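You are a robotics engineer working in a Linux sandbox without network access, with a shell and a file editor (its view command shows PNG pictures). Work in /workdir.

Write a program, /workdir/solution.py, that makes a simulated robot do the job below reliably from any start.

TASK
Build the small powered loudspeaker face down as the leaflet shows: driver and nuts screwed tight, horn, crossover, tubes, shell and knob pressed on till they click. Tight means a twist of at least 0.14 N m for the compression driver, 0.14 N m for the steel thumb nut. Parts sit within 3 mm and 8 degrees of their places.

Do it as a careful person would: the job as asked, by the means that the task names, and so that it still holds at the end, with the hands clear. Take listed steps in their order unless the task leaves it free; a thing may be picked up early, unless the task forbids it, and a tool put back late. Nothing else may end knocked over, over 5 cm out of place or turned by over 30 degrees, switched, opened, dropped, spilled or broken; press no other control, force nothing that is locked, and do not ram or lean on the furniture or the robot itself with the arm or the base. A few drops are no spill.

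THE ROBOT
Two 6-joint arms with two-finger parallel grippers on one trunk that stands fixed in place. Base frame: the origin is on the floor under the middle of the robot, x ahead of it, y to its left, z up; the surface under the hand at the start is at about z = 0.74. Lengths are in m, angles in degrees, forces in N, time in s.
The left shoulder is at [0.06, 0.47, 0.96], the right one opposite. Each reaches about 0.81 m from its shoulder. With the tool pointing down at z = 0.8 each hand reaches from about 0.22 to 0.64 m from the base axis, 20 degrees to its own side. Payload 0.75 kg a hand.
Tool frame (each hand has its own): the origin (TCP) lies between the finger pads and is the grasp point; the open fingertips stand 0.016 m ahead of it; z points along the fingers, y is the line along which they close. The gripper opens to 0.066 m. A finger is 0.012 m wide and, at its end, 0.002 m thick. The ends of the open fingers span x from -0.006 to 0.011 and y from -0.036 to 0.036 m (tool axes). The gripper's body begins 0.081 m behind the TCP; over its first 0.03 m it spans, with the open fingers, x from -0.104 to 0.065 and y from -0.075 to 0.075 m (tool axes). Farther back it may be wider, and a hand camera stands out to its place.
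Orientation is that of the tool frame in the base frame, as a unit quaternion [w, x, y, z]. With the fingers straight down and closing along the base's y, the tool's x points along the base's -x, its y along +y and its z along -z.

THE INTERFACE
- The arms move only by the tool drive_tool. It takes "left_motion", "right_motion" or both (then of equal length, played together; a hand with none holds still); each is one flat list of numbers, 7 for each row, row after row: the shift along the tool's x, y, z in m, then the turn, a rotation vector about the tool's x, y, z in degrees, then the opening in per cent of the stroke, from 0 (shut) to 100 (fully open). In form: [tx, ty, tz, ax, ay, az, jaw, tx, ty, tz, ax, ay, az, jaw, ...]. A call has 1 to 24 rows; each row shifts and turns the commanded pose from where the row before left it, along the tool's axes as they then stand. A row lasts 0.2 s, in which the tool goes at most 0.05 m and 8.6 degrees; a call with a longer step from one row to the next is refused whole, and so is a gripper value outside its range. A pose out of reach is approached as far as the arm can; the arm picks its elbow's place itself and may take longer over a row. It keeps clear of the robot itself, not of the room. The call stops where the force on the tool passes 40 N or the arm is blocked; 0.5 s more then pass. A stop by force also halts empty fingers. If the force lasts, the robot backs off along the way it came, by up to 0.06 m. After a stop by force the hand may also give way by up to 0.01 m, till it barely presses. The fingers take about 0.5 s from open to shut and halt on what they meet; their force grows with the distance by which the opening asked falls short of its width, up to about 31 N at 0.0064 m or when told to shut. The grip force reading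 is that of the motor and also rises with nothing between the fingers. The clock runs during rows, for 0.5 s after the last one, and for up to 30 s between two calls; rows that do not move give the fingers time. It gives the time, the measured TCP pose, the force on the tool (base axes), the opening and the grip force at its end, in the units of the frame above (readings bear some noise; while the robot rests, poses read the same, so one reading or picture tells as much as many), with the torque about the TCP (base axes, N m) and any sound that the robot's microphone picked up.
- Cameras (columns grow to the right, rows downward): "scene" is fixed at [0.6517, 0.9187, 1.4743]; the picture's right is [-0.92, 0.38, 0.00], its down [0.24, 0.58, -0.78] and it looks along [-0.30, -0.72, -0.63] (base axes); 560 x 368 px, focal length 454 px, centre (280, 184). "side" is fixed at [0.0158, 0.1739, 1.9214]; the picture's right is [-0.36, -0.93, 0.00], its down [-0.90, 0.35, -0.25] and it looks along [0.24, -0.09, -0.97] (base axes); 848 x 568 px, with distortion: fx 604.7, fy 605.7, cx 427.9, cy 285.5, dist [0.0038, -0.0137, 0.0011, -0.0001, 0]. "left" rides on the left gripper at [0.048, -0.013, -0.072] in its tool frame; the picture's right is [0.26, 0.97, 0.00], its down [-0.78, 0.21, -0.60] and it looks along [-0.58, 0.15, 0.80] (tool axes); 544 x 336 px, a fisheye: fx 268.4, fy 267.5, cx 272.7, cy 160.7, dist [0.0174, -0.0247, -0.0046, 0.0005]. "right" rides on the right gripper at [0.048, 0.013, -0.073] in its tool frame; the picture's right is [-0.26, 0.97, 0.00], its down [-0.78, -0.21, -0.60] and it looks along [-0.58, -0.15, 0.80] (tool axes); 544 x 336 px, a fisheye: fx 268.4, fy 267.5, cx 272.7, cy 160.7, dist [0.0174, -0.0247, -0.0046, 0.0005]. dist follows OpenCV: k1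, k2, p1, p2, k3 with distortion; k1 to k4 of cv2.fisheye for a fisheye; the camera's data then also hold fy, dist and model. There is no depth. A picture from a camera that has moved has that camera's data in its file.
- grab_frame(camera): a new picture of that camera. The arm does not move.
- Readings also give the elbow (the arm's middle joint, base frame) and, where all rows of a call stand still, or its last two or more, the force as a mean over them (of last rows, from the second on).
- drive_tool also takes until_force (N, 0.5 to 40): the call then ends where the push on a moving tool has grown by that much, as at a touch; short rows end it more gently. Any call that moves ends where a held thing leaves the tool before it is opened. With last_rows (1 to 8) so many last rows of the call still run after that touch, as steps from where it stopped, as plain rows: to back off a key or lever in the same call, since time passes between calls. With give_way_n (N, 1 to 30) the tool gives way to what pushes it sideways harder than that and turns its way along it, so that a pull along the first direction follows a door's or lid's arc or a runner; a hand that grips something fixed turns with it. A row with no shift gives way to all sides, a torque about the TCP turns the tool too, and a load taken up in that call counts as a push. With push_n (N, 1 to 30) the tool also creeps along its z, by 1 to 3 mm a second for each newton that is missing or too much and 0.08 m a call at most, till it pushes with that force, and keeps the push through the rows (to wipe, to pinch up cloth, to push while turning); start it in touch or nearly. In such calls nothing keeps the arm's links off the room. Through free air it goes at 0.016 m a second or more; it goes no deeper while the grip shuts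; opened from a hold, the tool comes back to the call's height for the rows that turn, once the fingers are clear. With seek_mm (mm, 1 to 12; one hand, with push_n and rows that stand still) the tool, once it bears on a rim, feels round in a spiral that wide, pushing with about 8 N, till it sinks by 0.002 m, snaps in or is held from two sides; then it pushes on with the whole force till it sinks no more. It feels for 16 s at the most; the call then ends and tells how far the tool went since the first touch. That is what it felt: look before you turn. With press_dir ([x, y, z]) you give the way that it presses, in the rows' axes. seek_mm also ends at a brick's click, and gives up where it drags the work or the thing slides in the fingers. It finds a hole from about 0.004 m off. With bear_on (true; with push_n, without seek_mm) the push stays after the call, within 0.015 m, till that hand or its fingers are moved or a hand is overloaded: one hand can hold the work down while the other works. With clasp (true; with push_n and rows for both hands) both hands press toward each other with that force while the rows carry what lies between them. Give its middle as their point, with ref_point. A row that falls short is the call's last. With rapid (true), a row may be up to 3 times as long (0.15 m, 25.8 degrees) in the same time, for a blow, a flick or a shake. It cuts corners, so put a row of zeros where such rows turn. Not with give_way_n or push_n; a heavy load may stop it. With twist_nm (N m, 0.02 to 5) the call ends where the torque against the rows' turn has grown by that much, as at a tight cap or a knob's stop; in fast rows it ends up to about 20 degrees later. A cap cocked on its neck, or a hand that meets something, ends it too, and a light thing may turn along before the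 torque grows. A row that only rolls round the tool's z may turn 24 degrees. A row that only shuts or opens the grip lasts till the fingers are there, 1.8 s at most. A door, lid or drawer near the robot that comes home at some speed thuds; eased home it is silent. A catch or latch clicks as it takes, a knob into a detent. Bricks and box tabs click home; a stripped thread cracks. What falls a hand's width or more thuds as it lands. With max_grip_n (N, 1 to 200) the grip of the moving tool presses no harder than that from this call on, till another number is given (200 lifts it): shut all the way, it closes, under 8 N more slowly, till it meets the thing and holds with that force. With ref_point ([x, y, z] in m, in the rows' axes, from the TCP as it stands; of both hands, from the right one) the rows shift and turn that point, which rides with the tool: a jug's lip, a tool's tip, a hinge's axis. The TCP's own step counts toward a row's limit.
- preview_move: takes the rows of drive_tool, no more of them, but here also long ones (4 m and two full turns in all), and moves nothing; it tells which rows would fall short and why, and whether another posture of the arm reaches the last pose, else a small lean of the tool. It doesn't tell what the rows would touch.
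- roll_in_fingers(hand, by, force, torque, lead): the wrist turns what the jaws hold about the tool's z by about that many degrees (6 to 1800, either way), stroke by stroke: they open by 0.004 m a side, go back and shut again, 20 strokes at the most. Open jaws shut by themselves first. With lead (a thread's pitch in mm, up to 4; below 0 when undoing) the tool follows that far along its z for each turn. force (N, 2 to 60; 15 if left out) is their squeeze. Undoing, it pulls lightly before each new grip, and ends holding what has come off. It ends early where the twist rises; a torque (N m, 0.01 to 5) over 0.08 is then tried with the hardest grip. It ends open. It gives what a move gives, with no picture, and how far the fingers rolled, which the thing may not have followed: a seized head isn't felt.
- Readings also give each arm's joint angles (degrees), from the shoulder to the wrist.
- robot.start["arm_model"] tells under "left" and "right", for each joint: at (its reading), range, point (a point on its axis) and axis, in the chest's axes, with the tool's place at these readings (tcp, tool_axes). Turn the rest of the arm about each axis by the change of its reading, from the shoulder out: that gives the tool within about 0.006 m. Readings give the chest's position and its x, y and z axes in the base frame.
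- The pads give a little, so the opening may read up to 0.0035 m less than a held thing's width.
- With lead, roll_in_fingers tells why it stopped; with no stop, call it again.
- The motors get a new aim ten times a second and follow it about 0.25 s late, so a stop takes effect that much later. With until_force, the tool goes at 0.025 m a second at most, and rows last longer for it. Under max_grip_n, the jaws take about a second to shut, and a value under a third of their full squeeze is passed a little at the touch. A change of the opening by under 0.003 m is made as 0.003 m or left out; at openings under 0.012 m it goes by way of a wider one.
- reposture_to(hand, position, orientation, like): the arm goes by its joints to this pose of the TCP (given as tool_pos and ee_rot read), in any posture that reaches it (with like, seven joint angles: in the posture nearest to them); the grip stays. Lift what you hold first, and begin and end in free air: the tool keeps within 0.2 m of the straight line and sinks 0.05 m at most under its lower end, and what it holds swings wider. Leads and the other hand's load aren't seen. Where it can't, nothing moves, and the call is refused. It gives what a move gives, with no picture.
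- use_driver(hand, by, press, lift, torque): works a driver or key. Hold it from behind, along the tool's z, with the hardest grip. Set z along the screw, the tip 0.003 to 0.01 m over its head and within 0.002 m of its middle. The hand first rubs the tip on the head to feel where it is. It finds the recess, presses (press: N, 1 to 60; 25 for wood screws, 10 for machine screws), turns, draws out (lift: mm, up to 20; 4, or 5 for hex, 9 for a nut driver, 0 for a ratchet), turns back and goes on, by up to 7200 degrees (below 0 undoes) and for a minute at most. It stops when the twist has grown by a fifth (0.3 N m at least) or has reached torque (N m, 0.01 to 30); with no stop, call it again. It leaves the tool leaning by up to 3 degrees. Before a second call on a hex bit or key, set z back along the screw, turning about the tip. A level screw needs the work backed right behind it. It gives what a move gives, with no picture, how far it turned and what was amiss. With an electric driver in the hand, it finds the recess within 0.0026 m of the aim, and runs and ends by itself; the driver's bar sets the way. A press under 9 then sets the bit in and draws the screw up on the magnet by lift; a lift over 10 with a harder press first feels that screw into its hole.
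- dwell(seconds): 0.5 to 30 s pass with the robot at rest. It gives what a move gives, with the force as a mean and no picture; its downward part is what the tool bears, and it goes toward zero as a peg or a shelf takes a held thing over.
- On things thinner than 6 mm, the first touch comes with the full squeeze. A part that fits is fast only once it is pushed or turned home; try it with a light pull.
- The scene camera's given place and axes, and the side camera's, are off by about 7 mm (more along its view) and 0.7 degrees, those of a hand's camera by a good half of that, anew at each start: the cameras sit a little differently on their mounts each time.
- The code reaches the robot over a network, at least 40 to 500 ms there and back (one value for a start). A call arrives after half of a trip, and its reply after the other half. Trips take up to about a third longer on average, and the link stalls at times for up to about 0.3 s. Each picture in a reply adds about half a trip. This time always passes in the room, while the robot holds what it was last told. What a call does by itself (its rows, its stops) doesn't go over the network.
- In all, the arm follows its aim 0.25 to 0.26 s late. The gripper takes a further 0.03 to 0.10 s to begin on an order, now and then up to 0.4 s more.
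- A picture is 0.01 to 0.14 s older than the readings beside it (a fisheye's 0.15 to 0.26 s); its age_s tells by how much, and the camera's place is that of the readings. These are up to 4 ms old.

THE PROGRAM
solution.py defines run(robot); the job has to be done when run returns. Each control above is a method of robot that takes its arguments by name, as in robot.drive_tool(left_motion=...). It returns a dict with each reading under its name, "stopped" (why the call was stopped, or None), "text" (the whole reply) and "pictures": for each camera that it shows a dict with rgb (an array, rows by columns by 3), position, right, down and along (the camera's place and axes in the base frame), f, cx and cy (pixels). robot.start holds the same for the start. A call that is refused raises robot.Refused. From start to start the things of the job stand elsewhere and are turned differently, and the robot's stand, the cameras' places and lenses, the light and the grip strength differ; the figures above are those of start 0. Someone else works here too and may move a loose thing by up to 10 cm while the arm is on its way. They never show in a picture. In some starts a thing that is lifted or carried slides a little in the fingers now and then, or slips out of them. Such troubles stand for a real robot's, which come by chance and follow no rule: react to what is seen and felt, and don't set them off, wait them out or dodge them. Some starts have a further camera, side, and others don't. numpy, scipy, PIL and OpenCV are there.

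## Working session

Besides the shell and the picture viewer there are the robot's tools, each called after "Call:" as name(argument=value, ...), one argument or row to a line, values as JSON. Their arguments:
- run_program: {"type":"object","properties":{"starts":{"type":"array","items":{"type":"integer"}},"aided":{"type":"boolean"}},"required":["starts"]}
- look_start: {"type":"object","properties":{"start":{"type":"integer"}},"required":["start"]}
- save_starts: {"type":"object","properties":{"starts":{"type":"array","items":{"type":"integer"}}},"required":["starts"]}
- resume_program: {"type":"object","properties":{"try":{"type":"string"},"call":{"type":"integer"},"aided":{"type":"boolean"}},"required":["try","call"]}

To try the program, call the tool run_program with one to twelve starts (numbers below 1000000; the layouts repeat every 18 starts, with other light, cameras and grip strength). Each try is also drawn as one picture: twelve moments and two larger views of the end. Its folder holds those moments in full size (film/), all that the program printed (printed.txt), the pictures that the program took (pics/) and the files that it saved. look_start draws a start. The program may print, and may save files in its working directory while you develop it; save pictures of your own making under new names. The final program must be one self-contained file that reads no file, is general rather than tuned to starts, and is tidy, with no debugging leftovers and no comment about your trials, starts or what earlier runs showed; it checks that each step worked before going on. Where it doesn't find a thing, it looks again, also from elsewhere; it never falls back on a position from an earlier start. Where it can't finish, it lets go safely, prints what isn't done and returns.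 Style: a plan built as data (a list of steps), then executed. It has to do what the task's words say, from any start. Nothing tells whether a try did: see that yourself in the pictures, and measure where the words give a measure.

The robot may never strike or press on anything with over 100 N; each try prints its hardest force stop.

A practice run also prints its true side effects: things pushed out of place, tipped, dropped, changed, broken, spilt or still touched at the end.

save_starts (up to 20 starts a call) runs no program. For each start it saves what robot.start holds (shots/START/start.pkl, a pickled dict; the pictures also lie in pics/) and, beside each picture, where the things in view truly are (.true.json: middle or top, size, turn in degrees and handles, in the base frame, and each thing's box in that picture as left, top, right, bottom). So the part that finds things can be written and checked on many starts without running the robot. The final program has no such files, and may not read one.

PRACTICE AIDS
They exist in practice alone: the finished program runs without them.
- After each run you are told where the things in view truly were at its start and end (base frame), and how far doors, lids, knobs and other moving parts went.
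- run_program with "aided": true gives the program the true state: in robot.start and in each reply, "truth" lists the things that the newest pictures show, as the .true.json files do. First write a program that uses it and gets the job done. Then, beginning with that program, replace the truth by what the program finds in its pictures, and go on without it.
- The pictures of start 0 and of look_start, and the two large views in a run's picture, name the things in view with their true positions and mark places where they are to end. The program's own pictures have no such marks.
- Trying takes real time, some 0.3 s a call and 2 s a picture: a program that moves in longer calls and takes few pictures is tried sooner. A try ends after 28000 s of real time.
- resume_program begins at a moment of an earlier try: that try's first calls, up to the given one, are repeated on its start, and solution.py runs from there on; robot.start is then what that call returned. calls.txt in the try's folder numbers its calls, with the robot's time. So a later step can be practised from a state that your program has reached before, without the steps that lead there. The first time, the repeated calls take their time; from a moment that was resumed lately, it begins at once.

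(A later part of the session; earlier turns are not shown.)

```bash
cd /workdir; cat src/j_planner.py
```

```text
# ---------------------------------------------------------------- planning

ROUND = 24
STEEPEST = 51
STOPOVER = 4.0
TURNING_SPARE = 8 * MM
ROLLS_ON = 0.12
ON_THE_WAY = np.linspace(0, 1, 13)
FINGERTIPS = np.array([3.5, 0, 16]) * MM
HAND_CORNERS = np.array([(-104, 0, -81), (60, 0, -63), (75, 0, -83), (-1.6, 0, 11), (8.5, 0, 11)]) * MM


@dataclass(frozen=True)
class Handling:
    """How a part is held, in kg, mm and degrees: at which points, how far down the fingers, and from where.

    It looks the same after so many turns. With a length its ends look the same, too; keyed, they differ in use.
    """
    mass: float
    width: float
    points: tuple
    depth: float
    turns: int
    azimuths: tuple = (0,)
    tilt: int = 48
    slant: float = 0.0
    length: float = 0.0
    keyed: bool = False

    def opening(self, spare=18 * MM):
        return min(self.width * MM + spare, STROKE)

    @property
    def lift(self):
        """How high the part is carried over what is under it."""
        return 0.021 + 0.022 * self.mass

    @cached_property
    def ends(self):
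        return [np.eye(4)] + [pose((0, 0, self.length * MM), about("y", 180))] * (self.length > 0)

    @cached_property
    def grips(self):
        """Tool poses in the part's frame, apart from its symmetries; some are for when it has fallen on its head."""
        tilts = [(tilt, 0) for tilt in range(-self.tilt, self.tilt + 1, 8)]
        tilts += [(tilt, 7) for tilt in (-156, -132, 132, 156, 180) if self.tilt > 120]
        return np.array([end @ pose((point - lower * UP) * MM, about("z", azimuth) @ about("x", self.slant))
                         @ pose(rotation=about("y", tilt) @ DOWN) @ pose((-2.5 * MM, 0, -self.depth * MM))
                         for end in self.ends[:1 + self.keyed] for point in self.points for azimuth in self.azimuths
                         for tilt, lower in tilts])

    @cached_property
    def symmetries(self):
        return np.array([end @ flat_pose(0, 0, 0, 360 * i / self.turns)
                         for end in self.ends[:2 - self.keyed] for i in range(self.turns)])


HANDLING = {
    "woofer": Handling(0.55, 54, ((0, 0, 45),), 6, 4, tuple(range(0, 90, 15))),
    "nut": Handling(0.03, 21, ((0, 0, 17),), 9, ROUND, tilt=128),
    "crossover": Handling(0.05, 25, ((0, 0, 14),), 9, 2, (45, 60, 75, 90, 105, 120, 135)),
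    "horn": Handling(0.06, 30, ((0, 0, 30),), 9, 2, tuple(range(0, 180, 15))),
    "driver": Handling(0.2, 52, ((0, 0, 17),), 8, ROUND, tilt=128),
    "tube": Handling(0.01, 26, ((0, 0, 40),), 9, ROUND, tilt=104, length=55),
    "shell": Handling(0.4, 45, ((5, 72, 84), (5, -72, 84)), 4, 1, (0, 180)),
    "amplifier": Handling(0.25, 44, ((-18, 0, 26),), 9, 1, (90, 270)),
    "knob": Handling(0.01, 22, ((0, 0, 12),), 10, ROUND, tilt=128),
    "baffle": Handling(0.0, 5, tuple((x, y, 24) for x in (-20, 10) for y in (-86.7, 86.7)), 13.5, 1, (0, 180)),
}
# Holds that only serve to slide a part out of an awkward place.
MAKESHIFT = {
    "tube": Handling(0.0, 54, ((0, 0, 27.5),), 13, ROUND, (0,), 0, 90, 55),
    "nut": Handling(0.0, 22, ((0, 0, 11),), 13, ROUND, (0,), 0, 90),
    "knob": Handling(0.0, 17, ((0, 0, 8.5),), 13, ROUND, (0,), 0, 90),
    "crossover": Handling(0.0, 25, ((0, 0, 18),), 14, 2, (0, 15, 30, 150, 165)),
    "amplifier": Handling(0.0, 49, ((-18, 0, 26),), 9, 1, (68, 79, 101, 112, 248, 259, 281, 292)),
    "shell": Handling(0.0, 12, ((171.5, 0, 62),), 9, 1, (90, 270)),
}


@dataclass
class Leg:
    """One carry: twin is a symmetry of the thing, in whose frame the tool takes it at grip and brings it to goal."""
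    arm: Arm
    thing: Thing
    handling: Handling
    twin: np.ndarray
    grip: np.ndarray
    goal: np.ndarray
    cost: float
    last: bool = True


def makeshifts(thing):
    return [MAKESHIFT[thing.kind]] if thing.kind in MAKESHIFT else []


def cheapest(legs):
    return min(legs, key=lambda leg: leg.cost, default=None)


def stands(place):
    return abs(place[2, 2]) > 0.7


def level(place):
    """A round thing's pose, turned about its axis so that y is level if it lies."""
    return place if stands(place) else place @ flat_pose(0, 0, 0, np.degrees(np.arctan2(place[2, 1], place[2, 0])))


def resting(shape, tilt):
    """The pose of a shape that is tipped by so many degrees and set on the origin."""
    corners = shape.corners @ about("y", tilt).T
    return pose((-(corners[:, 0].min() + corners[:, 0].max()) / 2, 0, -corners[:, 2].min()), about("y", tilt))


def upright_grip(thing, yaw):
    point = apply(thing.pose(), np.array(thing.handling.points[0]) * MM)
    return backed(pose(point, about("z", yaw) @ DOWN), (thing.handling.depth - 2) * MM)


def outline_of(thing):
    """Points round the thing as it is seen from above when it rests, in its own frame."""
    if thing.handling.turns == ROUND or not stands(thing.pose()):
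        return thing.shape.corners
    hull = np.pad(cv2.convexHull(thing.shape.corners[:, :2].astype(np.float32))[:, 0], ((0, 0), (0, 1)))
    return np.vstack([along_line(a, b, 0.015)[:, :3] for a, b in zip(hull, np.roll(hull, 1, 0))] + [hull])


def slid(place, shifts):
    """A pose after each of some shifts in x, y and degrees about its own upright."""
    places = np.tile(place, (len(shifts), 1, 1))
    places[:, :3, :3] = Rotation.from_euler("z", shifts[:, 2:], degrees=True).as_matrix() @ place[:3, :3]
    places[:, :2, 3] += shifts[:, :2]
    return places


def gap_to(thing, places, points):
    """Least level distance of some points from an oblong thing at each of the places."""
    local = (points[:, :2] - places[:, None, :2, 3]) @ places[:, :2, :2]
    return np.linalg.norm(np.maximum(np.abs(local) - thing.shape.corners[:, :2].max(0), 0), axis=-1).min(1)


def grid_of(*ranges):
    return np.array(list(itertools.product(*ranges)), float)


def stopovers(first, lay, pick, last, price, may_stay):
    """The cheapest chain of places that leads from the first grips to the last, with its cost.

    For each place and grip, lay and pick are the costs of setting the thing down there and of taking it again.
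    """
    onward = last
    for _ in range(4):
        later = (pick + onward).min(1) + price
        onward = np.minimum(last, (lay + later[:, None]).min(0))
    total = (first + lay).min(1) + np.minimum(later, price + 60 if may_stay else np.inf)
    stops = [np.argmin(total)]
    for _ in range(3):
        grip = np.argmin(pick[stops[-1]] + onward)
        if onward[grip] < last[grip]:
            stops.append(np.argmin(lay[:, grip] + later))
    return total.min(), stops


class Planner:
    """Chooses arms, grips and places on the table."""

    def __init__(self, arms, room):
        self.arms, self.room, self.chance = arms, room, np.random.default_rng(0)

    @staticmethod
    def strain(arm, tools, rise=0.0, load=0.0):
        """Cost of working at tool poses, with room to go up from them; with a rise, of joining parts there."""
        upward, cost = tools[..., 2, :3], np.full(tools.shape[:-2], np.inf)
        able = (upward[..., 2] < -np.cos(np.radians(STEEPEST))) & (np.abs(upward[..., 1]) < 0.25)
        able &= (upward @ HAND_CORNERS.T).min(-1) + tools[..., 2, 3] > TABLE + 6 * MM
        tools, upward = tools[able], upward[able]
        cost[able] = np.max([arm.kinematics.strain(lifted(tools, up), load) for up in (0, rise + 0.015)], 0)
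        cost[able] += 25 * np.abs(upward[:, 1]) + 4 * (rise > 0) * upward[:, 0] ** 2
        return cost

    def holds(self, arm, handling, places, rise=0.0):
        """Least cost of each grip on a part at each of the places, whatever is around."""
        twins = np.array_split(places[:, None, None] @ handling.symmetries[:, None], len(places) // 100 + 1)
        return np.vstack([self.strain(arm, some @ handling.grips, rise, handling.mass).min(1) for some in twins])

    def choices(self, arm, handling, place, relief, wanted=True, rise=0.0):
        """For each wanted grip, the least cost of it on a part at a place, and the symmetric place that gives it."""
        places = place @ handling.symmetries
        tools = places[:, None] @ handling.grips
        cost = np.where(wanted, self.strain(arm, tools, rise, handling.mass), np.inf)
        able, cloud = np.isfinite(cost), hand_cloud(arm, handling.opening())
        cost[able] += np.max([relief.crowding(backed(tools[able], back), cloud) for back in (0, 0.02, 0.05)], 0)
        cost[able] += 0.16 * np.abs(arm.kinematics.solve(tools[able])[:, 5]) + self.chance.uniform(0, 0.12, able.sum())
        return cost.min(0), places[cost.argmin(0)]

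    def takes(self, thing, handling, relief):
        """For each arm the cost of each grip on the thing where it is, and the symmetry that goes with it."""
        own, result = Relief([(t.shape, t.pose()) for t in self.room.things if thing in (t, t.root())]), {}
        here = level(thing.pose()) if handling.turns == ROUND else thing.pose()
        for arm in self.arms:
            cost, places = self.choices(arm, handling, here, relief)
            cloud = hand_cloud(arm, handling.opening())
            cost[own.clearance(places @ handling.grips, cloud, 2 * MM) < 0.4 * MM] = np.inf
            result[arm] = cost, inverse(thing.pose()) @ places
        return result

    def legs(self, thing, handling, takes, goal, relief, rise=0.0):
        """The best carry to a goal for each arm that has one."""
        for arm, (cost, twins) in takes.items():
            more, places = self.choices(arm, handling, goal, relief, np.isfinite(cost), rise)
            i = np.argmin(cost + more)
            if np.isfinite(more[i]):
                yield Leg(arm, thing, handling, twins[i], handling.grips[i], places[i], cost[i] + more[i])

    def spots(self, thing, relief):
        """Some poses in which the thing may rest on the table, with a cost for being cramped or far."""
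        handling, free, upward = thing.handling, self.room.free(relief), thing.pose()[2, 2]
        grid = grid_of(np.arange(0.22, 0.7, 0.015), np.arange(-0.63, 0.64, 0.015))
        grid = grid[free[cells_of(grid)] > 0.03]
        rests = [flat_pose(0, 0, 0, yaw) for yaw in np.arange(0, 360 / handling.turns, 15)]
        if handling.turns == ROUND and (upward < 0.7 or handling.length):
            rests = 4 * rests + [flat_pose(0, 0, 0, yaw) @ resting(thing.shape, 90) for yaw in range(0, 360, 20)]
            rests += 4 * [resting(thing.shape, 180)] if upward < -0.7 else []
        pairs = self.chance.permutation(len(grid) * len(rests))[:12000]
        places, outline = np.array(rests)[pairs % len(rests)], outline_of(thing)
        places[:, :3, 3] += np.c_[grid[pairs // len(rests)], np.full(len(pairs), TABLE)]
        room = free[cells_of(apply_all(places, np.vstack([outline, outline / 2])))].min(1)
        places, room = places[room > 0.015][:900], room[room > 0.015][:900]
        far = np.linalg.norm(places[:, :2, 3] - thing.pose()[:2, 3], axis=1)
        brink = np.exp(-self.room.inland[cells_of(places[:, :2, 3])] / ROLLS_ON) * (handling.turns == ROUND)
        return places, (np.maximum(0.04 - room, 0) / 0.015) ** 2 + 4 * far + 4 * brink

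    def route(self, thing, goal, rise, ghosts=()):
        """The first carry on the best way to a goal, which may lead over places on the table.

        With ghosts the thing is only put aside for now, where it can be taken when these bodies have come.
        """
        handling, relief, aside = thing.handling, self.room.relief(thing), bool(ghosts)
        takes = self.takes(thing, handling, relief)
        direct = None if aside else cheapest(self.legs(thing, handling, takes, goal, relief, rise))
        limit = direct.cost - 1 if direct else np.inf
        if limit < 6 + 4 * (handling.length > 0):
            return direct
        then = self.room.relief(thing, ghosts) if aside else relief
        places, price = self.spots(thing, then)
        if not len(places):
            return direct

        def among(things, place, up=0.0):
            return np.hstack([self.choices(arm, handling, place, things, rise=up)[0] for arm in self.arms])

        def in_the_open(some, up=0.0):
            return np.hstack([self.holds(arm, handling, some, up) for arm in self.arms])

        first = np.hstack([takes[arm][0] for arm in self.arms])
        last = in_the_open(goal[None], rise)[0] if aside else among(relief, goal, rise)
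        lay, unchecked = in_the_open(places), np.ones(len(places), bool)
        pick = lay.copy()
        for doubt in (*np.arange(0.5, 12, 0.1), np.inf):
            cost, stops = stopovers(first, lay, pick, last, price + STOPOVER + np.where(unchecked, doubt, 0), aside)
            if cost >= limit:
                break
            if not unchecked[stops].any():
                return replace(cheapest(self.legs(thing, handling, takes, places[stops[0]], relief)), last=False)
            for i in [i for i in stops if unchecked[i]]:
                lay[i], unchecked[i] = among(relief, places[i]), False
                pick[i] = among(then, places[i]) if aside else lay[i]
        return direct

    def harm(self, points):
        """How bad it would be for a round part to fall from each of some points, and roll."""
        return 0.004 + (points[..., 2] - TABLE - 0.015) * np.exp(-self.room.inland[cells_of(points)] / ROLLS_ON)

    def detours(self, arm, ends, relief, cloud):
        """Some poses to pass, by which a round part may keep lower and further from the edge on its way."""
        corner, pitch, counts = np.array([0.2, -0.66]), 0.02, np.array([26, 67])
        grid, shoulder = corner + pitch * grid_of(*map(range, counts)), arm.kinematics.shoulder
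        for like in ends:
            bearings = [np.degrees(np.arctan2(*(point - shoulder[:2]).T[::-1])) for point in (grid, like[:2, 3])]
            tools = slid(like, np.c_[grid - like[:2, 3], bearings[0] - bearings[1]])
            tools[:, 2, 3] += 0.02 - relief.clearance(tools, cloud, 20 * MM)
            points = tools[:, None, :3, 3]
            cost = 0.0
            for end in np.broadcast_to([end[None, None, :3, 3] for end in ends], (2, *points.shape)):
                line = end + ON_THE_WAY[:, None] * (points - end)
                cells = np.clip(np.rint((line[..., :2] - corner) / pitch).astype(int), 0, counts - 1)
                line[..., 2] = np.maximum(line[..., 2], tools[cells @ (counts[1], 1), 2, 3]).max(1, keepdims=True)
                line = np.hstack([end, line, points])
                lengths = np.linalg.norm(np.diff(line, axis=1), axis=-1)
                cost += (lengths * self.harm((line[:, 1:] + line[:, :-1]) / 2)).sum(1)
            cost *= 30 + np.maximum(*(arm.kinematics.strain(lifted(tools, up), arm.load) for up in (0, 0.06)))
            for _ in range(3):
                best = np.argmin(cost)
                if np.isfinite(cost[best]):
                    yield tools[best]
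                cost[np.linalg.norm(grid - grid[best], axis=1) < 0.07] = np.inf

    def slide(self, thing):
        """A short way over the table, by a makeshift hold, to where the thing can be taken properly."""
        relief, outline = self.room.relief(thing), outline_of(thing)
        handlings = [replace(thing.handling, mass=0, depth=13), *makeshifts(thing)]
        takes, free = [self.takes(thing, handling, relief) for handling in handlings], self.room.free(relief)
        shifts = grid_of(*[np.arange(-0.09, 0.091, 0.015)] * 2, (-40, -20, 0, 20, 40))
        room = [free[cells_of(apply_all(slid(thing.pose(), share * shifts), outline))].min(1) for share in ON_THE_WAY]
        places = slid(thing.pose(), shifts)
        cost = np.min([self.holds(arm, thing.handling, places).min(1) for arm in self.arms], 0)
        cost += 15 * np.hypot(*shifts[:, :2].T) + np.maximum(0.05 - room[-1], 0) / 0.01
        cost[(np.min(room, 0) < np.minimum(room[0], 0.012)) | (np.hypot(*shifts[:, :2].T) < 0.02)] = np.inf
        for i in np.argsort(cost)[:min(80, np.isfinite(cost).sum())]:
            if min(self.choices(arm, thing.handling, level(places[i]), relief)[0].min() for arm in self.arms) < 8:
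                legs = [self.slide_to(thing, *way, places[i], relief) for way in zip(handlings, takes)]
                if any(legs):
                    return cheapest(filter(None, legs))
        return None

    def slide_to(self, thing, handling, takes, goal, relief):
        """The best way to slide a thing to a goal without turning it over."""
        legs = []
        for arm, (cost, twins) in takes.items():
            tools, able = goal @ twins @ handling.grips, np.isfinite(cost)
            cost = cost + self.strain(arm, tools)
            cost[able] += relief.crowding(tools[able], hand_cloud(arm, handling.opening()))
            i = np.argmin(cost)
            if np.isfinite(cost[i]):
                legs.append(Leg(arm, thing, handling, twins[i], handling.grips[i], goal @ twins[i], cost[i]))
        return cheapest(legs)

    def tow(self, baffle, goal):
        """The best way to slide the baffle to a goal, by its rim or by a stout part on it."""
        legs, relief = [], self.room.relief(baffle)
        for thing in [t for t in self.room.things if t is baffle or t.root() is baffle and t.handling.mass > 0.2]:
            for rank, handling in enumerate((replace(thing.handling, mass=0), *makeshifts(thing))):
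                local = inverse(baffle.pose()) @ thing.pose()
                leg = self.slide_to(thing, handling, self.takes(thing, handling, self.room.relief(thing)), goal @ local,
                                    relief)
                if leg:
                    legs.append(Leg(leg.arm, baffle, handling, np.eye(4), local @ leg.twin @ leg.grip, goal,
                                    leg.cost + 4 * rank))
        return cheapest(legs)

    def set_down(self, arm):
        """The best place on the table for what the arm holds; if it cannot rest properly, just as it hangs."""
        thing, relief = arm.held, self.room.relief(arm.held)
        spots, price = self.spots(thing, relief)
        hanging = pose(rotation=DOWN) @ thing.local()
        height = TABLE + max(-apply(hanging, thing.shape.corners)[:, 2].min(), 0.02)
        for places in (spots[:, None] @ thing.handling.symmetries,
                       np.array([[flat_pose(*spot[:2, 3], height, yaw_of(spot)) @ hanging] for spot in spots])):
            cost = (self.strain(arm, places @ inverse(thing.local()), 0, arm.load) + price[:, None]).ravel()
            best = np.argsort(cost)[:200]
            places = places.reshape(-1, 4, 4)[best]
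            cloud = hand_cloud(arm, thing.handling.opening())
            cost = cost[best] + relief.crowding(places @ inverse(thing.local()), cloud)
            if np.isfinite(cost).any():
                return places[np.argmin(cost)]
        raise Trouble(f"there is no place to set the {thing.kind} down")

    def share_out(self, steps, baffle, ghosts=()):
        """For each step the loose thing that suits it, if there is one, and the cost of bringing it in one carry.

        A thing that is loose on top of others comes first.
        """
        result = {}
        for kind in dict.fromkeys(step.kind for step in steps):
            loose = [thing for thing in self.room.things if thing.kind == kind and not thing.parent]
            wanted = [step for step in steps if step.kind == kind][:len(loose)]
            cost = np.zeros((len(wanted), len(loose)))
            for j, thing in enumerate(loose):
                takes = self.takes(thing, thing.handling, self.room.relief(thing, ghosts))
                for i, step in enumerate(wanted):
                    site = (baffle @ step.nominal())[None]
                    cost[i, j] = min(20, *((takes[arm][0] + self.holds(arm, thing.handling, site, step.rise * MM)).min()
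                                           for arm in self.arms))
            on_top = [apply(thing.pose(), thing.shape.corners)[:, 2].min() > TABLE + 0.012 for thing in loose]
            pairs = zip(*linear_sum_assignment(cost - 25 * np.outer(np.arange(len(wanted)) == 0, on_top)))
            result.update({wanted[i]: (loose[j], cost[i, j]) for i, j in pairs})
        return result

    def upright(self, points):
        """Least cost of a tool that points straight down at each point, with room above it."""
        tools = np.tile(pose(rotation=DOWN), (len(points), 1, 1))
        tools[:, :3, 3] = points + 0.02 * UP
        stretch = np.min([arm.kinematics.stretch(tools) for arm in self.arms], 0)
        return np.where(stretch < REACH - 4 * MM, (np.maximum(stretch - 0.565, 0) / 0.015) ** 2, np.inf)

    def effort(self, places, steps, cramped):
        """How awkward the steps are with the baffle at each of some places.

        Heavy things, and one that is cramped, are to come in one carry.
        """
        cost = np.zeros(len(places))
        for step in sorted(steps, key=lambda step: not step.thread):
            able, handling = np.flatnonzero(np.isfinite(cost)), HANDLING[step.kind]
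            sites = places[able] @ step.nominal()
            if step.thread:
                cost[able] += 0.6 * self.upright(sites[:, :3, 3] + 0.025 * UP)
            for thing in [t for t in self.room.things if t.kind == step.kind]:
                if handling.mass > 0.1 and not step.thread or thing is cramped and step is steps[0]:
                    arm = min(self.arms, key=lambda a: norm(a.kinematics.shoulder - thing.pose()[:3, 3]))
                    cost[able] += 0.6 * self.holds(arm, handling, sites, step.rise * MM).min(1)
        return cost

    def station(self, baffle, steps, stuck, cramped=None):
        """The best place for the baffle from which the steps can be done, and the things in its way.

        It stays off the things that are stuck, and well off one that is cramped.
        """
        here, outline = baffle.pose(), outline_of(baffle)
        shifts = grid_of(np.arange(-0.264, 0.1, 0.012), np.arange(-0.195, 0.2, 0.015), np.arange(-40, 41, 10))
        places = slid(here, shifts)
        core = self.room.inland[cells_of(apply_all(places, outline * (0.85, 0.72, 0)))].min(1)
        beside = self.room.ground[cells_of(apply_all(places, outline * (1.2, 1.25, 0)))].max(1)
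        able = (core > 0) & (beside < TABLE + MM)
        cost = 8 * np.hypot(*shifts[:, :2].T) + np.abs(shifts[:, 2]) / 30 + np.maximum(0.035 - core, 0) / 0.012
        cost[able] += self.effort(places[able], steps, cramped)
        able &= np.isfinite(cost)
        shifts, places, cost, blocked = shifts[able], places[able], cost[able], {}
        for thing in [t for t in self.room.things if t.root() is not baffle and able.any()]:
            points = apply(thing.pose(), outline_of(thing))
            gaps = [gap_to(baffle, slid(here, share * shifts), points) for share in ON_THE_WAY]
            blocked[thing] = np.min(gaps[1:], 0) < np.minimum(0.014, gaps[0] - 3 * MM)
            size = thing.shape.size
            cost += (thing is cramped) * np.maximum(0.08 - gaps[-1], 0) / 0.004
            cost += np.where(blocked[thing], np.inf if thing in stuck else 0.5 + 20 * size,
                             np.maximum(0.3 * size - 0.05 - gaps[-1], 0) / 0.015)
        if np.isfinite(cost).any():
            best = np.argmin(cost)
            return places[best], [thing for thing in blocked if blocked[thing][best]]
        if len(steps) == 1:
            raise Trouble("there is no place for the baffle within reach")
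        return self.station(baffle, steps[:-1], stuck, cramped)

    def viewpoint(self, arm, point, distance, unlike=()):
        """A tool pose from which the camera sees a point from about this distance, and not along the given lines."""
        seat = arm.camera_seat()
        sight = seat[:3, :3] @ unit((0, -0.27, 1))
        turns = [about("z", azimuth) @ about("y", tilt) @ DOWN
                 for azimuth in range(0, 360, 15) for tilt in range(-40, 41, 10)]
        tools = np.array([pose(point - r @ (seat[:3, 3] + distance * sight), r) for r in turns])
        lines = tools[:, :3, :3] @ sight
        cost = arm.kinematics.strain(tools) + 8 * (lines[:, 2] + 1) + 3 * (tools[:, 0, 0] + 1)
        cost += np.degrees(np.abs(arm.kinematics.solve(tools) - arm.q)).max(1) / 60
        for line in unlike:
            cost += 6 * np.exp(-np.square(np.linalg.norm(lines - line, axis=1) / 0.4))
        able = np.flatnonzero(np.isfinite(cost))
        cost[able[self.room.relief().clearance(tools[able], hand_cloud(arm, STROKE), 20 * MM) < 0.02]] = np.inf
        return tools[np.argmin(cost)], cost.min()

    def stroke(self, thing):
        """The arm that can roll furthest round an upright thing, the yaw at which it begins, and how far it gets."""
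        relief, best = self.room.relief(but=thing), (None, 0.0, 0.0)
        yaws = np.arange(0, 360, 10.0)
        tools = np.array([upright_grip(thing, yaw) for yaw in yaws])
        for arm in self.arms:
            order = np.argsort(arm.kinematics.solve(tools)[:, 5])
            free = np.isfinite(arm.kinematics.strain(lifted(tools, 0.012)))
            free &= np.isfinite(relief.crowding(tools, hand_cloud(arm, thing.handling.opening(TURNING_SPARE))))
            for is_free, run in itertools.groupby(order, key=lambda i: free[i]):
                run = list(run)
                span = 10.0 * (len(run) - 1) - arm.kinematics.stretch(tools[0])
                if is_free and span > best[2]:
                    best = arm, yaws[run[0]], span
        return best

    def poke(self, arm, point, rim):
        """The best pose of the shut fingers with their tips on a circle round a point, and its cost."""
        tools = np.array([pose(point, about("z", azimuth)) @ pose((side * rim, 0, 0), about("y", tilt) @ DOWN)
                          @ pose(-FINGERTIPS)
                          for azimuth, tilt, side in grid_of(range(0, 360, 15), range(-24, 25, 8), SIDES)])
        cost = self.strain(arm, tools, 0.01)
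        cost += self.room.relief().crowding(lifted(tools, 0.022), hand_cloud(arm, 0.0))
        return tools[np.argmin(cost)], cost.min()
```

```bash
cd /workdir; cat src/l_mover.py src/k_plan.py src/i_room.py
```

```text
# ---------------------------------------------------------------- getting about

ON_TABLE = spread_of((2, 2, 0.2), (0.1, 0.1, 2))
JUST_FOUND = spread_of((3, 3, 0.2), (0.1, 0.1, 3))
CONVINCING, FURTHEST, SMALL = 1.1, 0.78, 0.07
FLOORS = (0, 0.02, 0.093, 0.115)
SURVEY = ((0.55, 0.05), (0.3, 0.03), (0.3, 0.28), (0.36, 0.52), (0.58, 0.55), (0.58, 0.3))


class Mover:
    """Moves the hands through the room, one at a time, and looks with them."""

    def __init__(self, robot):
        self.belief, self.things = Belief(), []
        self.arms = [Arm(robot, self.belief, hand) for hand in ("left", "right")]
        self.room = Room(self.things)
        self.eyes, self.planner = Eyes(robot, self.belief, self.room), Planner(self.arms, self.room)

    def go(self, arm, *tools, stride=0.04):
        reply = arm.move(*tools, stride=stride, rest=2)
        if arm.has_lost():
            raise Trouble(f"the {arm.held.kind} slipped out of the fingers")
        if reply["stopped"]:
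            raise Trouble(f"the arm was stopped: {reply['stopped']}")
        if arm.is_wound():
            arm.unwind(self.home(arm))
            raise Trouble("the forearm rolled over")

    def rise(self, arm, height, stride=0.015):
        self.go(arm, arm.kinematics.within(lifted(arm.pose(), height)), stride=stride)

    @staticmethod
    def flight(arm, ends, relief, cloud):
        """The poses on a way up, over and down between two poses, as low as things allow; none if there is no way."""
        height = min(end[2, 3] for end in ends)
        while height < TABLE + 0.45:
            above = [arm.kinematics.within(lifted(end, max(height - end[2, 3], 0))) for end in ends]
            start = arm.joints_for(above[0])
            way = [arm.pose(q=q) for q in (start, *arm.path_to(above[1], start, 0.02))]
            lack = 18 * MM - relief.clearance(way, cloud, 20 * MM).min()
            if lack < 0:
                return [*(corner for corner, end in zip(above, ends) if corner[2, 3] > end[2, 3] + 2 * MM), ends[1]]
            height += np.clip(lack, 0.008, 0.03)
        return []

    def fly(self, arm, tool):
        """Goes to a pose; gently with a load, and with a round one by the way on which a fall would do least harm."""
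        cloud, relief = hand_cloud(arm, max(arm.opening, arm.jaw / 100 * STROKE)), self.room.relief(arm.held)
        if arm.held:
            cloud = np.vstack([cloud, apply(arm.held.local(), arm.held.shape.skin(10 * MM))])
        ends, stride = (arm.pose(), tool), 0.022 if arm.held else 0.04
        way = self.flight(arm, ends, relief, cloud)
        if not way:
            raise Trouble("there is no free way for the hand")
        if arm.held and arm.held.handling.turns == ROUND:
            halves = [[self.flight(arm, half, relief, cloud) for half in ((ends[0], stop), (stop, tool))]
                      for stop in self.planner.detours(arm, ends, relief, cloud)]
            ways = [way, *(first + second for first, second in halves if first and second)]
            points = [np.array([arm.pose(q=q)[:3, 3] for q in arm.path_through(way, stride)]) for way in ways]
            way = ways[np.argmin([self.planner.harm(some).sum() for some in points])]
            log('  way', np.round([self.planner.harm(some).sum() for some in points], 2), *(fmt(t) for t in (ends[0], *way)))
        self.go(arm, *way, stride=stride)

    @staticmethod
    def home(arm):
        return pose(arm.kinematics.shoulder + (0.27, -0.03 * arm.side, 0.08), DOWN)

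    def park(self, arm):
        if arm.miss(self.home(arm))[0] > 0.06:
            self.fly(arm, self.home(arm))

    def travel(self, arm, tool):
        for other in self.arms:
            if other is not arm:
                self.park(other)
        self.fly(arm, tool)

    def view(self, point, distance, arms=None, unlike=()):
        """Looks at a point with the arm that is best placed for it, otherwise than in some earlier pictures."""
        lines = [unit(point - picture.pose[:3, 3]) for picture in unlike]
        options = [(*self.planner.viewpoint(arm, point, distance, lines), arm) for arm in arms or self.arms]
        tool, cost, arm = min(options, key=lambda option: option[1])
        if not np.isfinite(cost):
            return []
        arm.aim_jaws(STROKE)
        self.travel(arm, tool)
        return [self.eyes.look(arm)]

    def view_round(self, point, distances, arms=None):
        pictures = []
        for distance in distances:
            pictures += self.view(point, distance, arms, pictures)
        return pictures

    def scan(self, distance, shift=0.0):
        return [picture for arm in self.arms for x, y in SURVEY
                for picture in self.view(np.array([x + shift, arm.side * (y + shift), TABLE]), distance, [arm])]


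# ---------------------------------------------------------------- keeping track

def rests_of(thing, fallen):
    """The ways in which a thing may rest, each with its distinct yaws."""
    handling = thing.handling
    rests = [(np.eye(4), [0] if handling.turns == ROUND else range(0, 360 // handling.turns, 5))]
    if handling.length or handling.turns == ROUND and fallen:
        rests.append((resting(thing.shape, 90), range(0, 180 if handling.length else 360, 12)))
    if handling.turns == ROUND and fallen and not handling.length:
        rests.append((resting(thing.shape, 180), [0]))
    return rests


def is_as_before(thing, place):
    """Whether a place is turned about as the thing was when last seen, if it has been."""
    change = thing.pose()[:3, :3].T @ place[:3, :3]
    return thing.pose()[2, 3] > 0.5 and change[2, 2] > 0.7 and (thing.handling.turns > 1 or change[0, 0] > 0.5)


def best_match(thing, pictures):
    """How well the two best pictures show a thing; -1 if none has it in view."""
    shown = sorted(picture.shows(thing) for picture in pictures if picture.shows(thing) >= 0)
    return max(np.mean(shown[-2:]), shown[-1] - 0.1) if shown else -1.0


class Scout(Mover):
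    """Finds the parts, and finds them again when they are not where they were."""

    def __init__(self, robot):
        super().__init__(robot)
        self.missing = [Thing(self.belief, kind, HANDLING[kind]) for kind in ("baffle", *(step.kind for step in PLAN))]
        self.baffle, self.start = self.missing[0], robot.start

    def part(self, kind):
        for thing in self.things:
            if thing.kind == kind:
                return thing
        raise Trouble(f"the {kind} is not to be seen")

    def strike_off(self, root):
        for thing in [thing for thing in self.things if thing.root() is root]:
            self.things.remove(thing)
            self.missing.append(thing)

    def enter(self, root, place, spread):
        root.put(None, place, spread)
        root.handling = HANDLING[root.kind]
        for thing in [thing for thing in self.missing if thing.root() is root]:
            self.missing.remove(thing)
            self.things.append(thing)
        log('found', root.kind, fmt(place))

    def find_baffle(self, pictures):
        """Finds the baffle in single pictures, which needs no good knowledge of the arms."""
        bodies, rest = [(self.baffle.shape, np.eye(4))], (np.eye(4), range(0, 360, 9))
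        guesses = [(*guess, picture) for picture in pictures
                   for guess in Survey([picture], []).guesses(bodies, rest)[:1]]
        guesses.sort(key=lambda guess: -guess[0])
        before = self.belief.state()
        for _, place, first in guesses[:4]:
            self.enter(self.baffle, place, spread_of((30, 30, 0.2), (0.1, 0.1, 6)))
            best = sorted((guess[2] for guess in guesses), key=lambda picture: picture is not first)
            self.eyes.review(best)
            if all(any(p.arm is arm and p.shows(self.baffle) > GOOD_MATCH for p in best) for arm in self.arms):
                self.eyes.review([picture for picture in pictures if picture not in best])
                return
            self.strike_off(self.baffle)
            self.belief.restore(before)

    def candidates(self, survey, root, fallen, count):
        """Poses in which the survey shows a missing thing, the most convincing first."""
        bodies = [(t.shape, inverse(root.pose()) @ t.pose()) for t in self.missing if t.root() is root]
        heights, guesses = Relief([(thing.shape, thing.pose()) for thing in self.things]).heights, []
        floors = cv2.morphologyEx(heights, cv2.MORPH_CLOSE, disc(0.012))[cells_of(PLOTS)] - TABLE
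        area = self.room.open_top()[cells_of(PLOTS)] if fallen and root.shape.size < SMALL else PLOTS[..., 0] < FURTHEST
        nearby = np.linalg.norm(PLOTS - root.pose()[:2, 3], axis=-1) < 0.13
        for floor in FLOORS if fallen and root.shape.size < 0.3 else (0,):
            allowed = (np.abs(floors - floor) < (0.008 if root.shape.size < 0.1 else 0.03)) & area
            allowed &= nearby | (floor < 0.05)
            for rest in rests_of(root, fallen) if allowed.sum() > 50 else ():
                guesses += survey.guesses(bodies, rest, floor, allowed)
        guesses.sort(key=lambda guess: -guess[0])
        results = []
        for _, place in [guess for guess in guesses[:count + 3] if guess[0] > 0.75 * guesses[0][0]]:
            support, place = survey.confirm(bodies, place)
            for yaw in (0, 180)[:1 + (root.handling.turns == 1)] if support > 0.25 else ():
                support, twin = survey.confirm(bodies, place @ flat_pose(0, 0, 0, yaw))
                results.append((support + survey.score(bodies, twin) + 0.12 * is_as_before(root, twin), twin))
                log('  candidate', root.kind, round(results[-1][0] - support, 2), round(support, 2), fmt(twin))
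        return [place for merit, place in sorted(results, key=lambda result: -result[0]) if merit > CONVINCING]

    def find_missing(self, pictures, fallen=False, least=0.0):
        """Looks in some pictures for the missing things that have at least some size."""
        roots = sorted((t for t in self.missing if not t.parent and t.shape.size > least), key=lambda t: -t.shape.size)
        survey = Survey(pictures, self.things) if roots else None
        for kind in dict.fromkeys(root.kind for root in roots):
            wanted, taken = [root for root in roots if root.kind == kind], []
            for place in self.candidates(survey, wanted[0], fallen, len(wanted)):
                corners = apply(place, SHAPES[kind].corners)
                if wanted and all(norm(corners.mean(0) - other) > 0.02 for other in taken):
                    taken.append(corners.mean(0))
                    on_table = corners[:, 2].min() < TABLE + 0.01
                    self.enter(wanted.pop(), place, JUST_FOUND if on_table else spread_of(3, 6))

    def look_over(self, thing):
        size = thing.shape.size
        return self.view_round(apply(thing.pose(), thing.shape.corners.mean(0)), (0.21 + size / 4, 0.19 + size / 4))

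    def make_out(self, thing, pictures):
        """Makes out from close pictures how a thing that may have fallen has come to rest."""
        corners = apply(thing.pose(), thing.shape.corners)
        if thing.handling.turns == ROUND and not thing.handling.length:
            foot = (*(corners.min(0) + corners.max(0))[:2] / 2, corners[:, 2].min())
            places = [flat_pose(*foot, yaw) @ rest for rest, yaws in rests_of(thing, True) for yaw in yaws[::2]]
            merits = [sum(self.eyes.surplus(picture, thing, place) for picture in pictures)
                      for place in (*places, thing.pose())]
            log('  rests', thing.kind, np.round(merits))
            if max(merits) > merits[-1] + 3:
                thing.put(None, places[np.argmax(merits)], spread_of((3, 3, 1), (1, 1, 10)))
                self.eyes.review(pictures)
        elif thing is not self.baffle and 0 <= best_match(thing, pictures) < GOOD_MATCH:
            thing.loosen(5, 6)
            self.eyes.review(pictures)

    def weed(self, pictures):
        """Strikes off the things that the pictures should show and do not; in doubt it adds closer ones."""
        for root in [thing for thing in self.things if not thing.parent]:
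            match = best_match(root, pictures)
            if 0.12 < match < FAIR_MATCH:
                pictures += self.look_over(root)
                match = best_match(root, pictures)
            if 0 <= match < FAIR_MATCH:
                log('struck off', root.kind, round(match, 2))
                self.strike_off(root)

    def sight_baffle(self, distances):
        for arm in self.arms:
            self.view_round(self.part("baffle").pose()[:3, 3] + (-0.05, 0.1 * arm.side, 0), distances, [arm])

    def take_over(self):
        """Finds the table, the parts and the errors of the arms."""
        pictures = [self.eyes.snap(arm, self.start) for arm in self.arms]
        for picture in pictures:
            self.eyes.find_seat(picture.arm, picture)
        self.eyes.review(pictures)
        for attempt, (distance, shift) in enumerate(((0.39, 0), (0.29, 0.02), (0.37, 0.05), (0.33, -0.04))):
            latest = self.scan(distance, shift)
            self.weed(latest)
            pictures += latest
            for arm in self.arms:
                arm.tint = table_hue([picture for picture in pictures if picture.arm is arm])
            if self.baffle in self.missing:
                self.find_baffle(pictures)
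            if self.baffle in self.things and self.missing:
                self.find_missing(pictures, least=SMALL)
                self.belief.relax()
                self.eyes.review(pictures)
                self.find_missing(pictures, attempt > 1)
            if self.baffle in self.things:
                Survey(pictures, self.things).chart(self.room)
            if attempt and not self.missing:
                break
        self.sight_baffle((0.24, 0.2))

    def take_stock(self, point):
        """Looks round a point, and further off if that does not show all that has moved or is missing."""
        pictures = self.view_round(point, (0.28, 0.24, 0.22))
        for distance, shift in ((0, 0), (0.33, 0), (0.27, 0.04)):
            if distance:
                pictures += self.scan(distance, shift)
            self.weed(pictures)
            if self.missing:
                known = list(self.things)
                self.find_missing(pictures, True)
                for thing in [thing for thing in self.things if thing not in known and not thing.parent]:
                    for picture in pictures:
                        picture.seen = {t: edges for t, edges in picture.seen.items() if t.root() is not thing}
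                    closer = self.look_over(thing)
                    self.make_out(thing, closer)
                    pictures += closer
                self.weed(pictures)
            if not self.missing:
                return
# ---------------------------------------------------------------- the plan

@dataclass(frozen=True)
class Thread:
    """A screwed joint: the twist asked for in N m, its length in mm and about how many turns that takes."""
    twist: float
    length: float
    turns: float


@dataclass(frozen=True)
class Click:
    """A pressed joint: it is pushed in the grip if that can do it, else with the fingertips round these points."""
    points: tuple
    rim: float = 0.0
    in_grip: bool = True


@dataclass(frozen=True)
class Step:
    """A part goes to a site on another part, in mm; it first meets that part when it is rise above the site."""
    name: str
    kind: str
    base: str
    site: tuple
    rise: float
    thread: Thread = None
    click: Click = None

    def local(self):
        return pose(np.array(self.site) * MM)

    def nominal(self):
        """The site in the baffle's frame."""
        below = [step for step in PLAN if step.kind == self.base]
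        return below[0].nominal() @ self.local() if below else self.local()


NUT_THREAD = Thread(twist=0.14, length=5.3, turns=6.2)
TUBE_CLICK = Click(((0, 0, 55),), rim=12)
PLAN = [
    Step("woofer", "woofer", "baffle", (-68, 0, 20), 18),
    Step("first woofer nut", "nut", "baffle", (-118, -50, 24), 14, NUT_THREAD),
    Step("second woofer nut", "nut", "baffle", (-18, 50, 24), 14, NUT_THREAD),
    Step("crossover", "crossover", "baffle", (24, 0, 25.2), 8.3, click=Click(((0, 0, 20),))),
    Step("horn", "horn", "baffle", (88, 0, 20), 7, click=Click(((0, 0, 45),), rim=10)),
    Step("compression driver", "driver", "horn", (0, 0, 36), 9, Thread(twist=0.14, length=4, turns=3)),
    Step("first port tube", "tube", "baffle", (100, 64, 20), 7, click=TUBE_CLICK),
    Step("second port tube", "tube", "baffle", (100, -64, 20), 7, click=TUBE_CLICK),
    Step("rear shell", "shell", "baffle", (0, 0, 20), 8, click=Click(((-72, 20, 93), (72, -20, 93)), in_grip=False)),
    Step("amplifier plate", "amplifier", "shell", (0, 0, 82), 17),
    Step("first plate nut", "nut", "shell", (-77, 0, 97), 13, NUT_THREAD),
    Step("second plate nut", "nut", "shell", (77, 0, 97), 13, NUT_THREAD),
    Step("volume knob", "knob", "amplifier", (36.3, 26.3, 16.3), 9.5, click=Click(((0, 0, 17),))),
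]
# ---------------------------------------------------------------- room

CELL = 2 * MM
CORNER, CELLS = np.array([-0.1, -0.9]), (560, 900)
STAND_FRONT, STAND_TOP, TALL = 0.18, 0.833, 0.99
HAND_BODY = Shape().box("finger", -19.5, 0, 169, 150, -140, -81).cone("finger", 0, 0, 45, -240, -140)
HAND_CAMERA = Shape().box("finger", 0, 0, 30, 30, -30, 1)


def cells_of(points):
    index = np.rint((points[..., :2] - CORNER) / CELL).astype(int)
    return np.clip(index[..., 0], 0, CELLS[0] - 1), np.clip(index[..., 1], 0, CELLS[1] - 1)


def disc(radius):
    return cv2.getStructuringElement(cv2.MORPH_ELLIPSE, (2 * round(radius / CELL) + 1,) * 2)


def depth_within(cells):
    return cv2.distanceTransform(cells.astype(np.uint8), cv2.DIST_L2, 5) * CELL


def hand_cloud(arm, opening):
    """Points on the hand in the tool frame."""
    finger = FINGER.skin(4 * MM) + (0, opening / 2, 0)
    body = HAND_BODY.skin(10 * MM)
    body = body[(body[:, 2] > -0.082) | (np.hypot(body[:, 0], body[:, 1]) > 0.04)]
    return np.vstack([finger, finger * (1, -1, 1), body, apply(arm.mount, HAND_CAMERA.skin(6 * MM))])


class Relief:
    """Heights of things over the table, seen from above."""

    def __init__(self, bodies, ground=None):
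        self.heights = np.full(CELLS, TABLE, np.float32) if ground is None else ground.copy()
        for shape, place in bodies:
            points = apply(place, shape.skin(1.9 * MM))
            np.maximum.at(self.heights, cells_of(points), points[:, 2].astype(np.float32))
        self.grown = {}

    def clearance(self, places, cloud, margin):
        """Least height of a cloud of points, at each of the places, over all within the margin beside it."""
        if margin not in self.grown:
            self.grown[margin] = cv2.dilate(self.heights, disc(margin))
        places = np.reshape(places, (-1, 4, 4))
        result = np.zeros(len(places))
        for first in range(0, len(places), 64):
            points = apply_all(places[first:first + 64], cloud)
            result[first:first + 64] = (points[..., 2] - self.grown[margin][cells_of(points)]).min(1)
        return result

    def crowding(self, places, cloud):
        """A cost for coming near things; infinite for touching them."""
        places = np.reshape(places, (-1, 4, 4))
        cost, near = np.zeros(len(places)), np.arange(len(places))
        for margin, price in ((12 * MM, 1.0), (8 * MM, 3.0), (4 * MM, np.inf)):
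            near = near[self.clearance(places[near], cloud, margin) < 2.5 * MM]
            cost[near] = price
        return cost


class Room:
    """Where the table top is, how far inland each cell of it lies, and how high all is that is no part of the job."""

    def __init__(self, things):
        self.things = things
        self.top, self.inland, self.ground = np.ones(CELLS, bool), np.zeros(CELLS), np.full(CELLS, TALL, np.float32)

    def furnish(self, top, heights):
        self.top, self.inland, self.ground = top, depth_within(top), heights.astype(np.float32)
        self.ground[:round((STAND_FRONT - CORNER[0]) / CELL)] = STAND_TOP

    def open_top(self):
        """The table top, well off all that is tall."""
        return self.top & (cv2.dilate(self.ground, disc(0.04)) < TALL - MM)

    def relief(self, but=None, ghosts=()):
        """The relief without one thing, and with bodies that are yet to come."""
        return Relief([*((t.shape, t.pose()) for t in self.things if but not in (t, t.root())), *ghosts], self.ground)

    def free(self, relief):
        """Distance of each cell from all that is not bare table."""
        bare = self.top & (cv2.dilate(relief.heights, disc(CELL)) < TABLE + MM)
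        return depth_within(bare)
```

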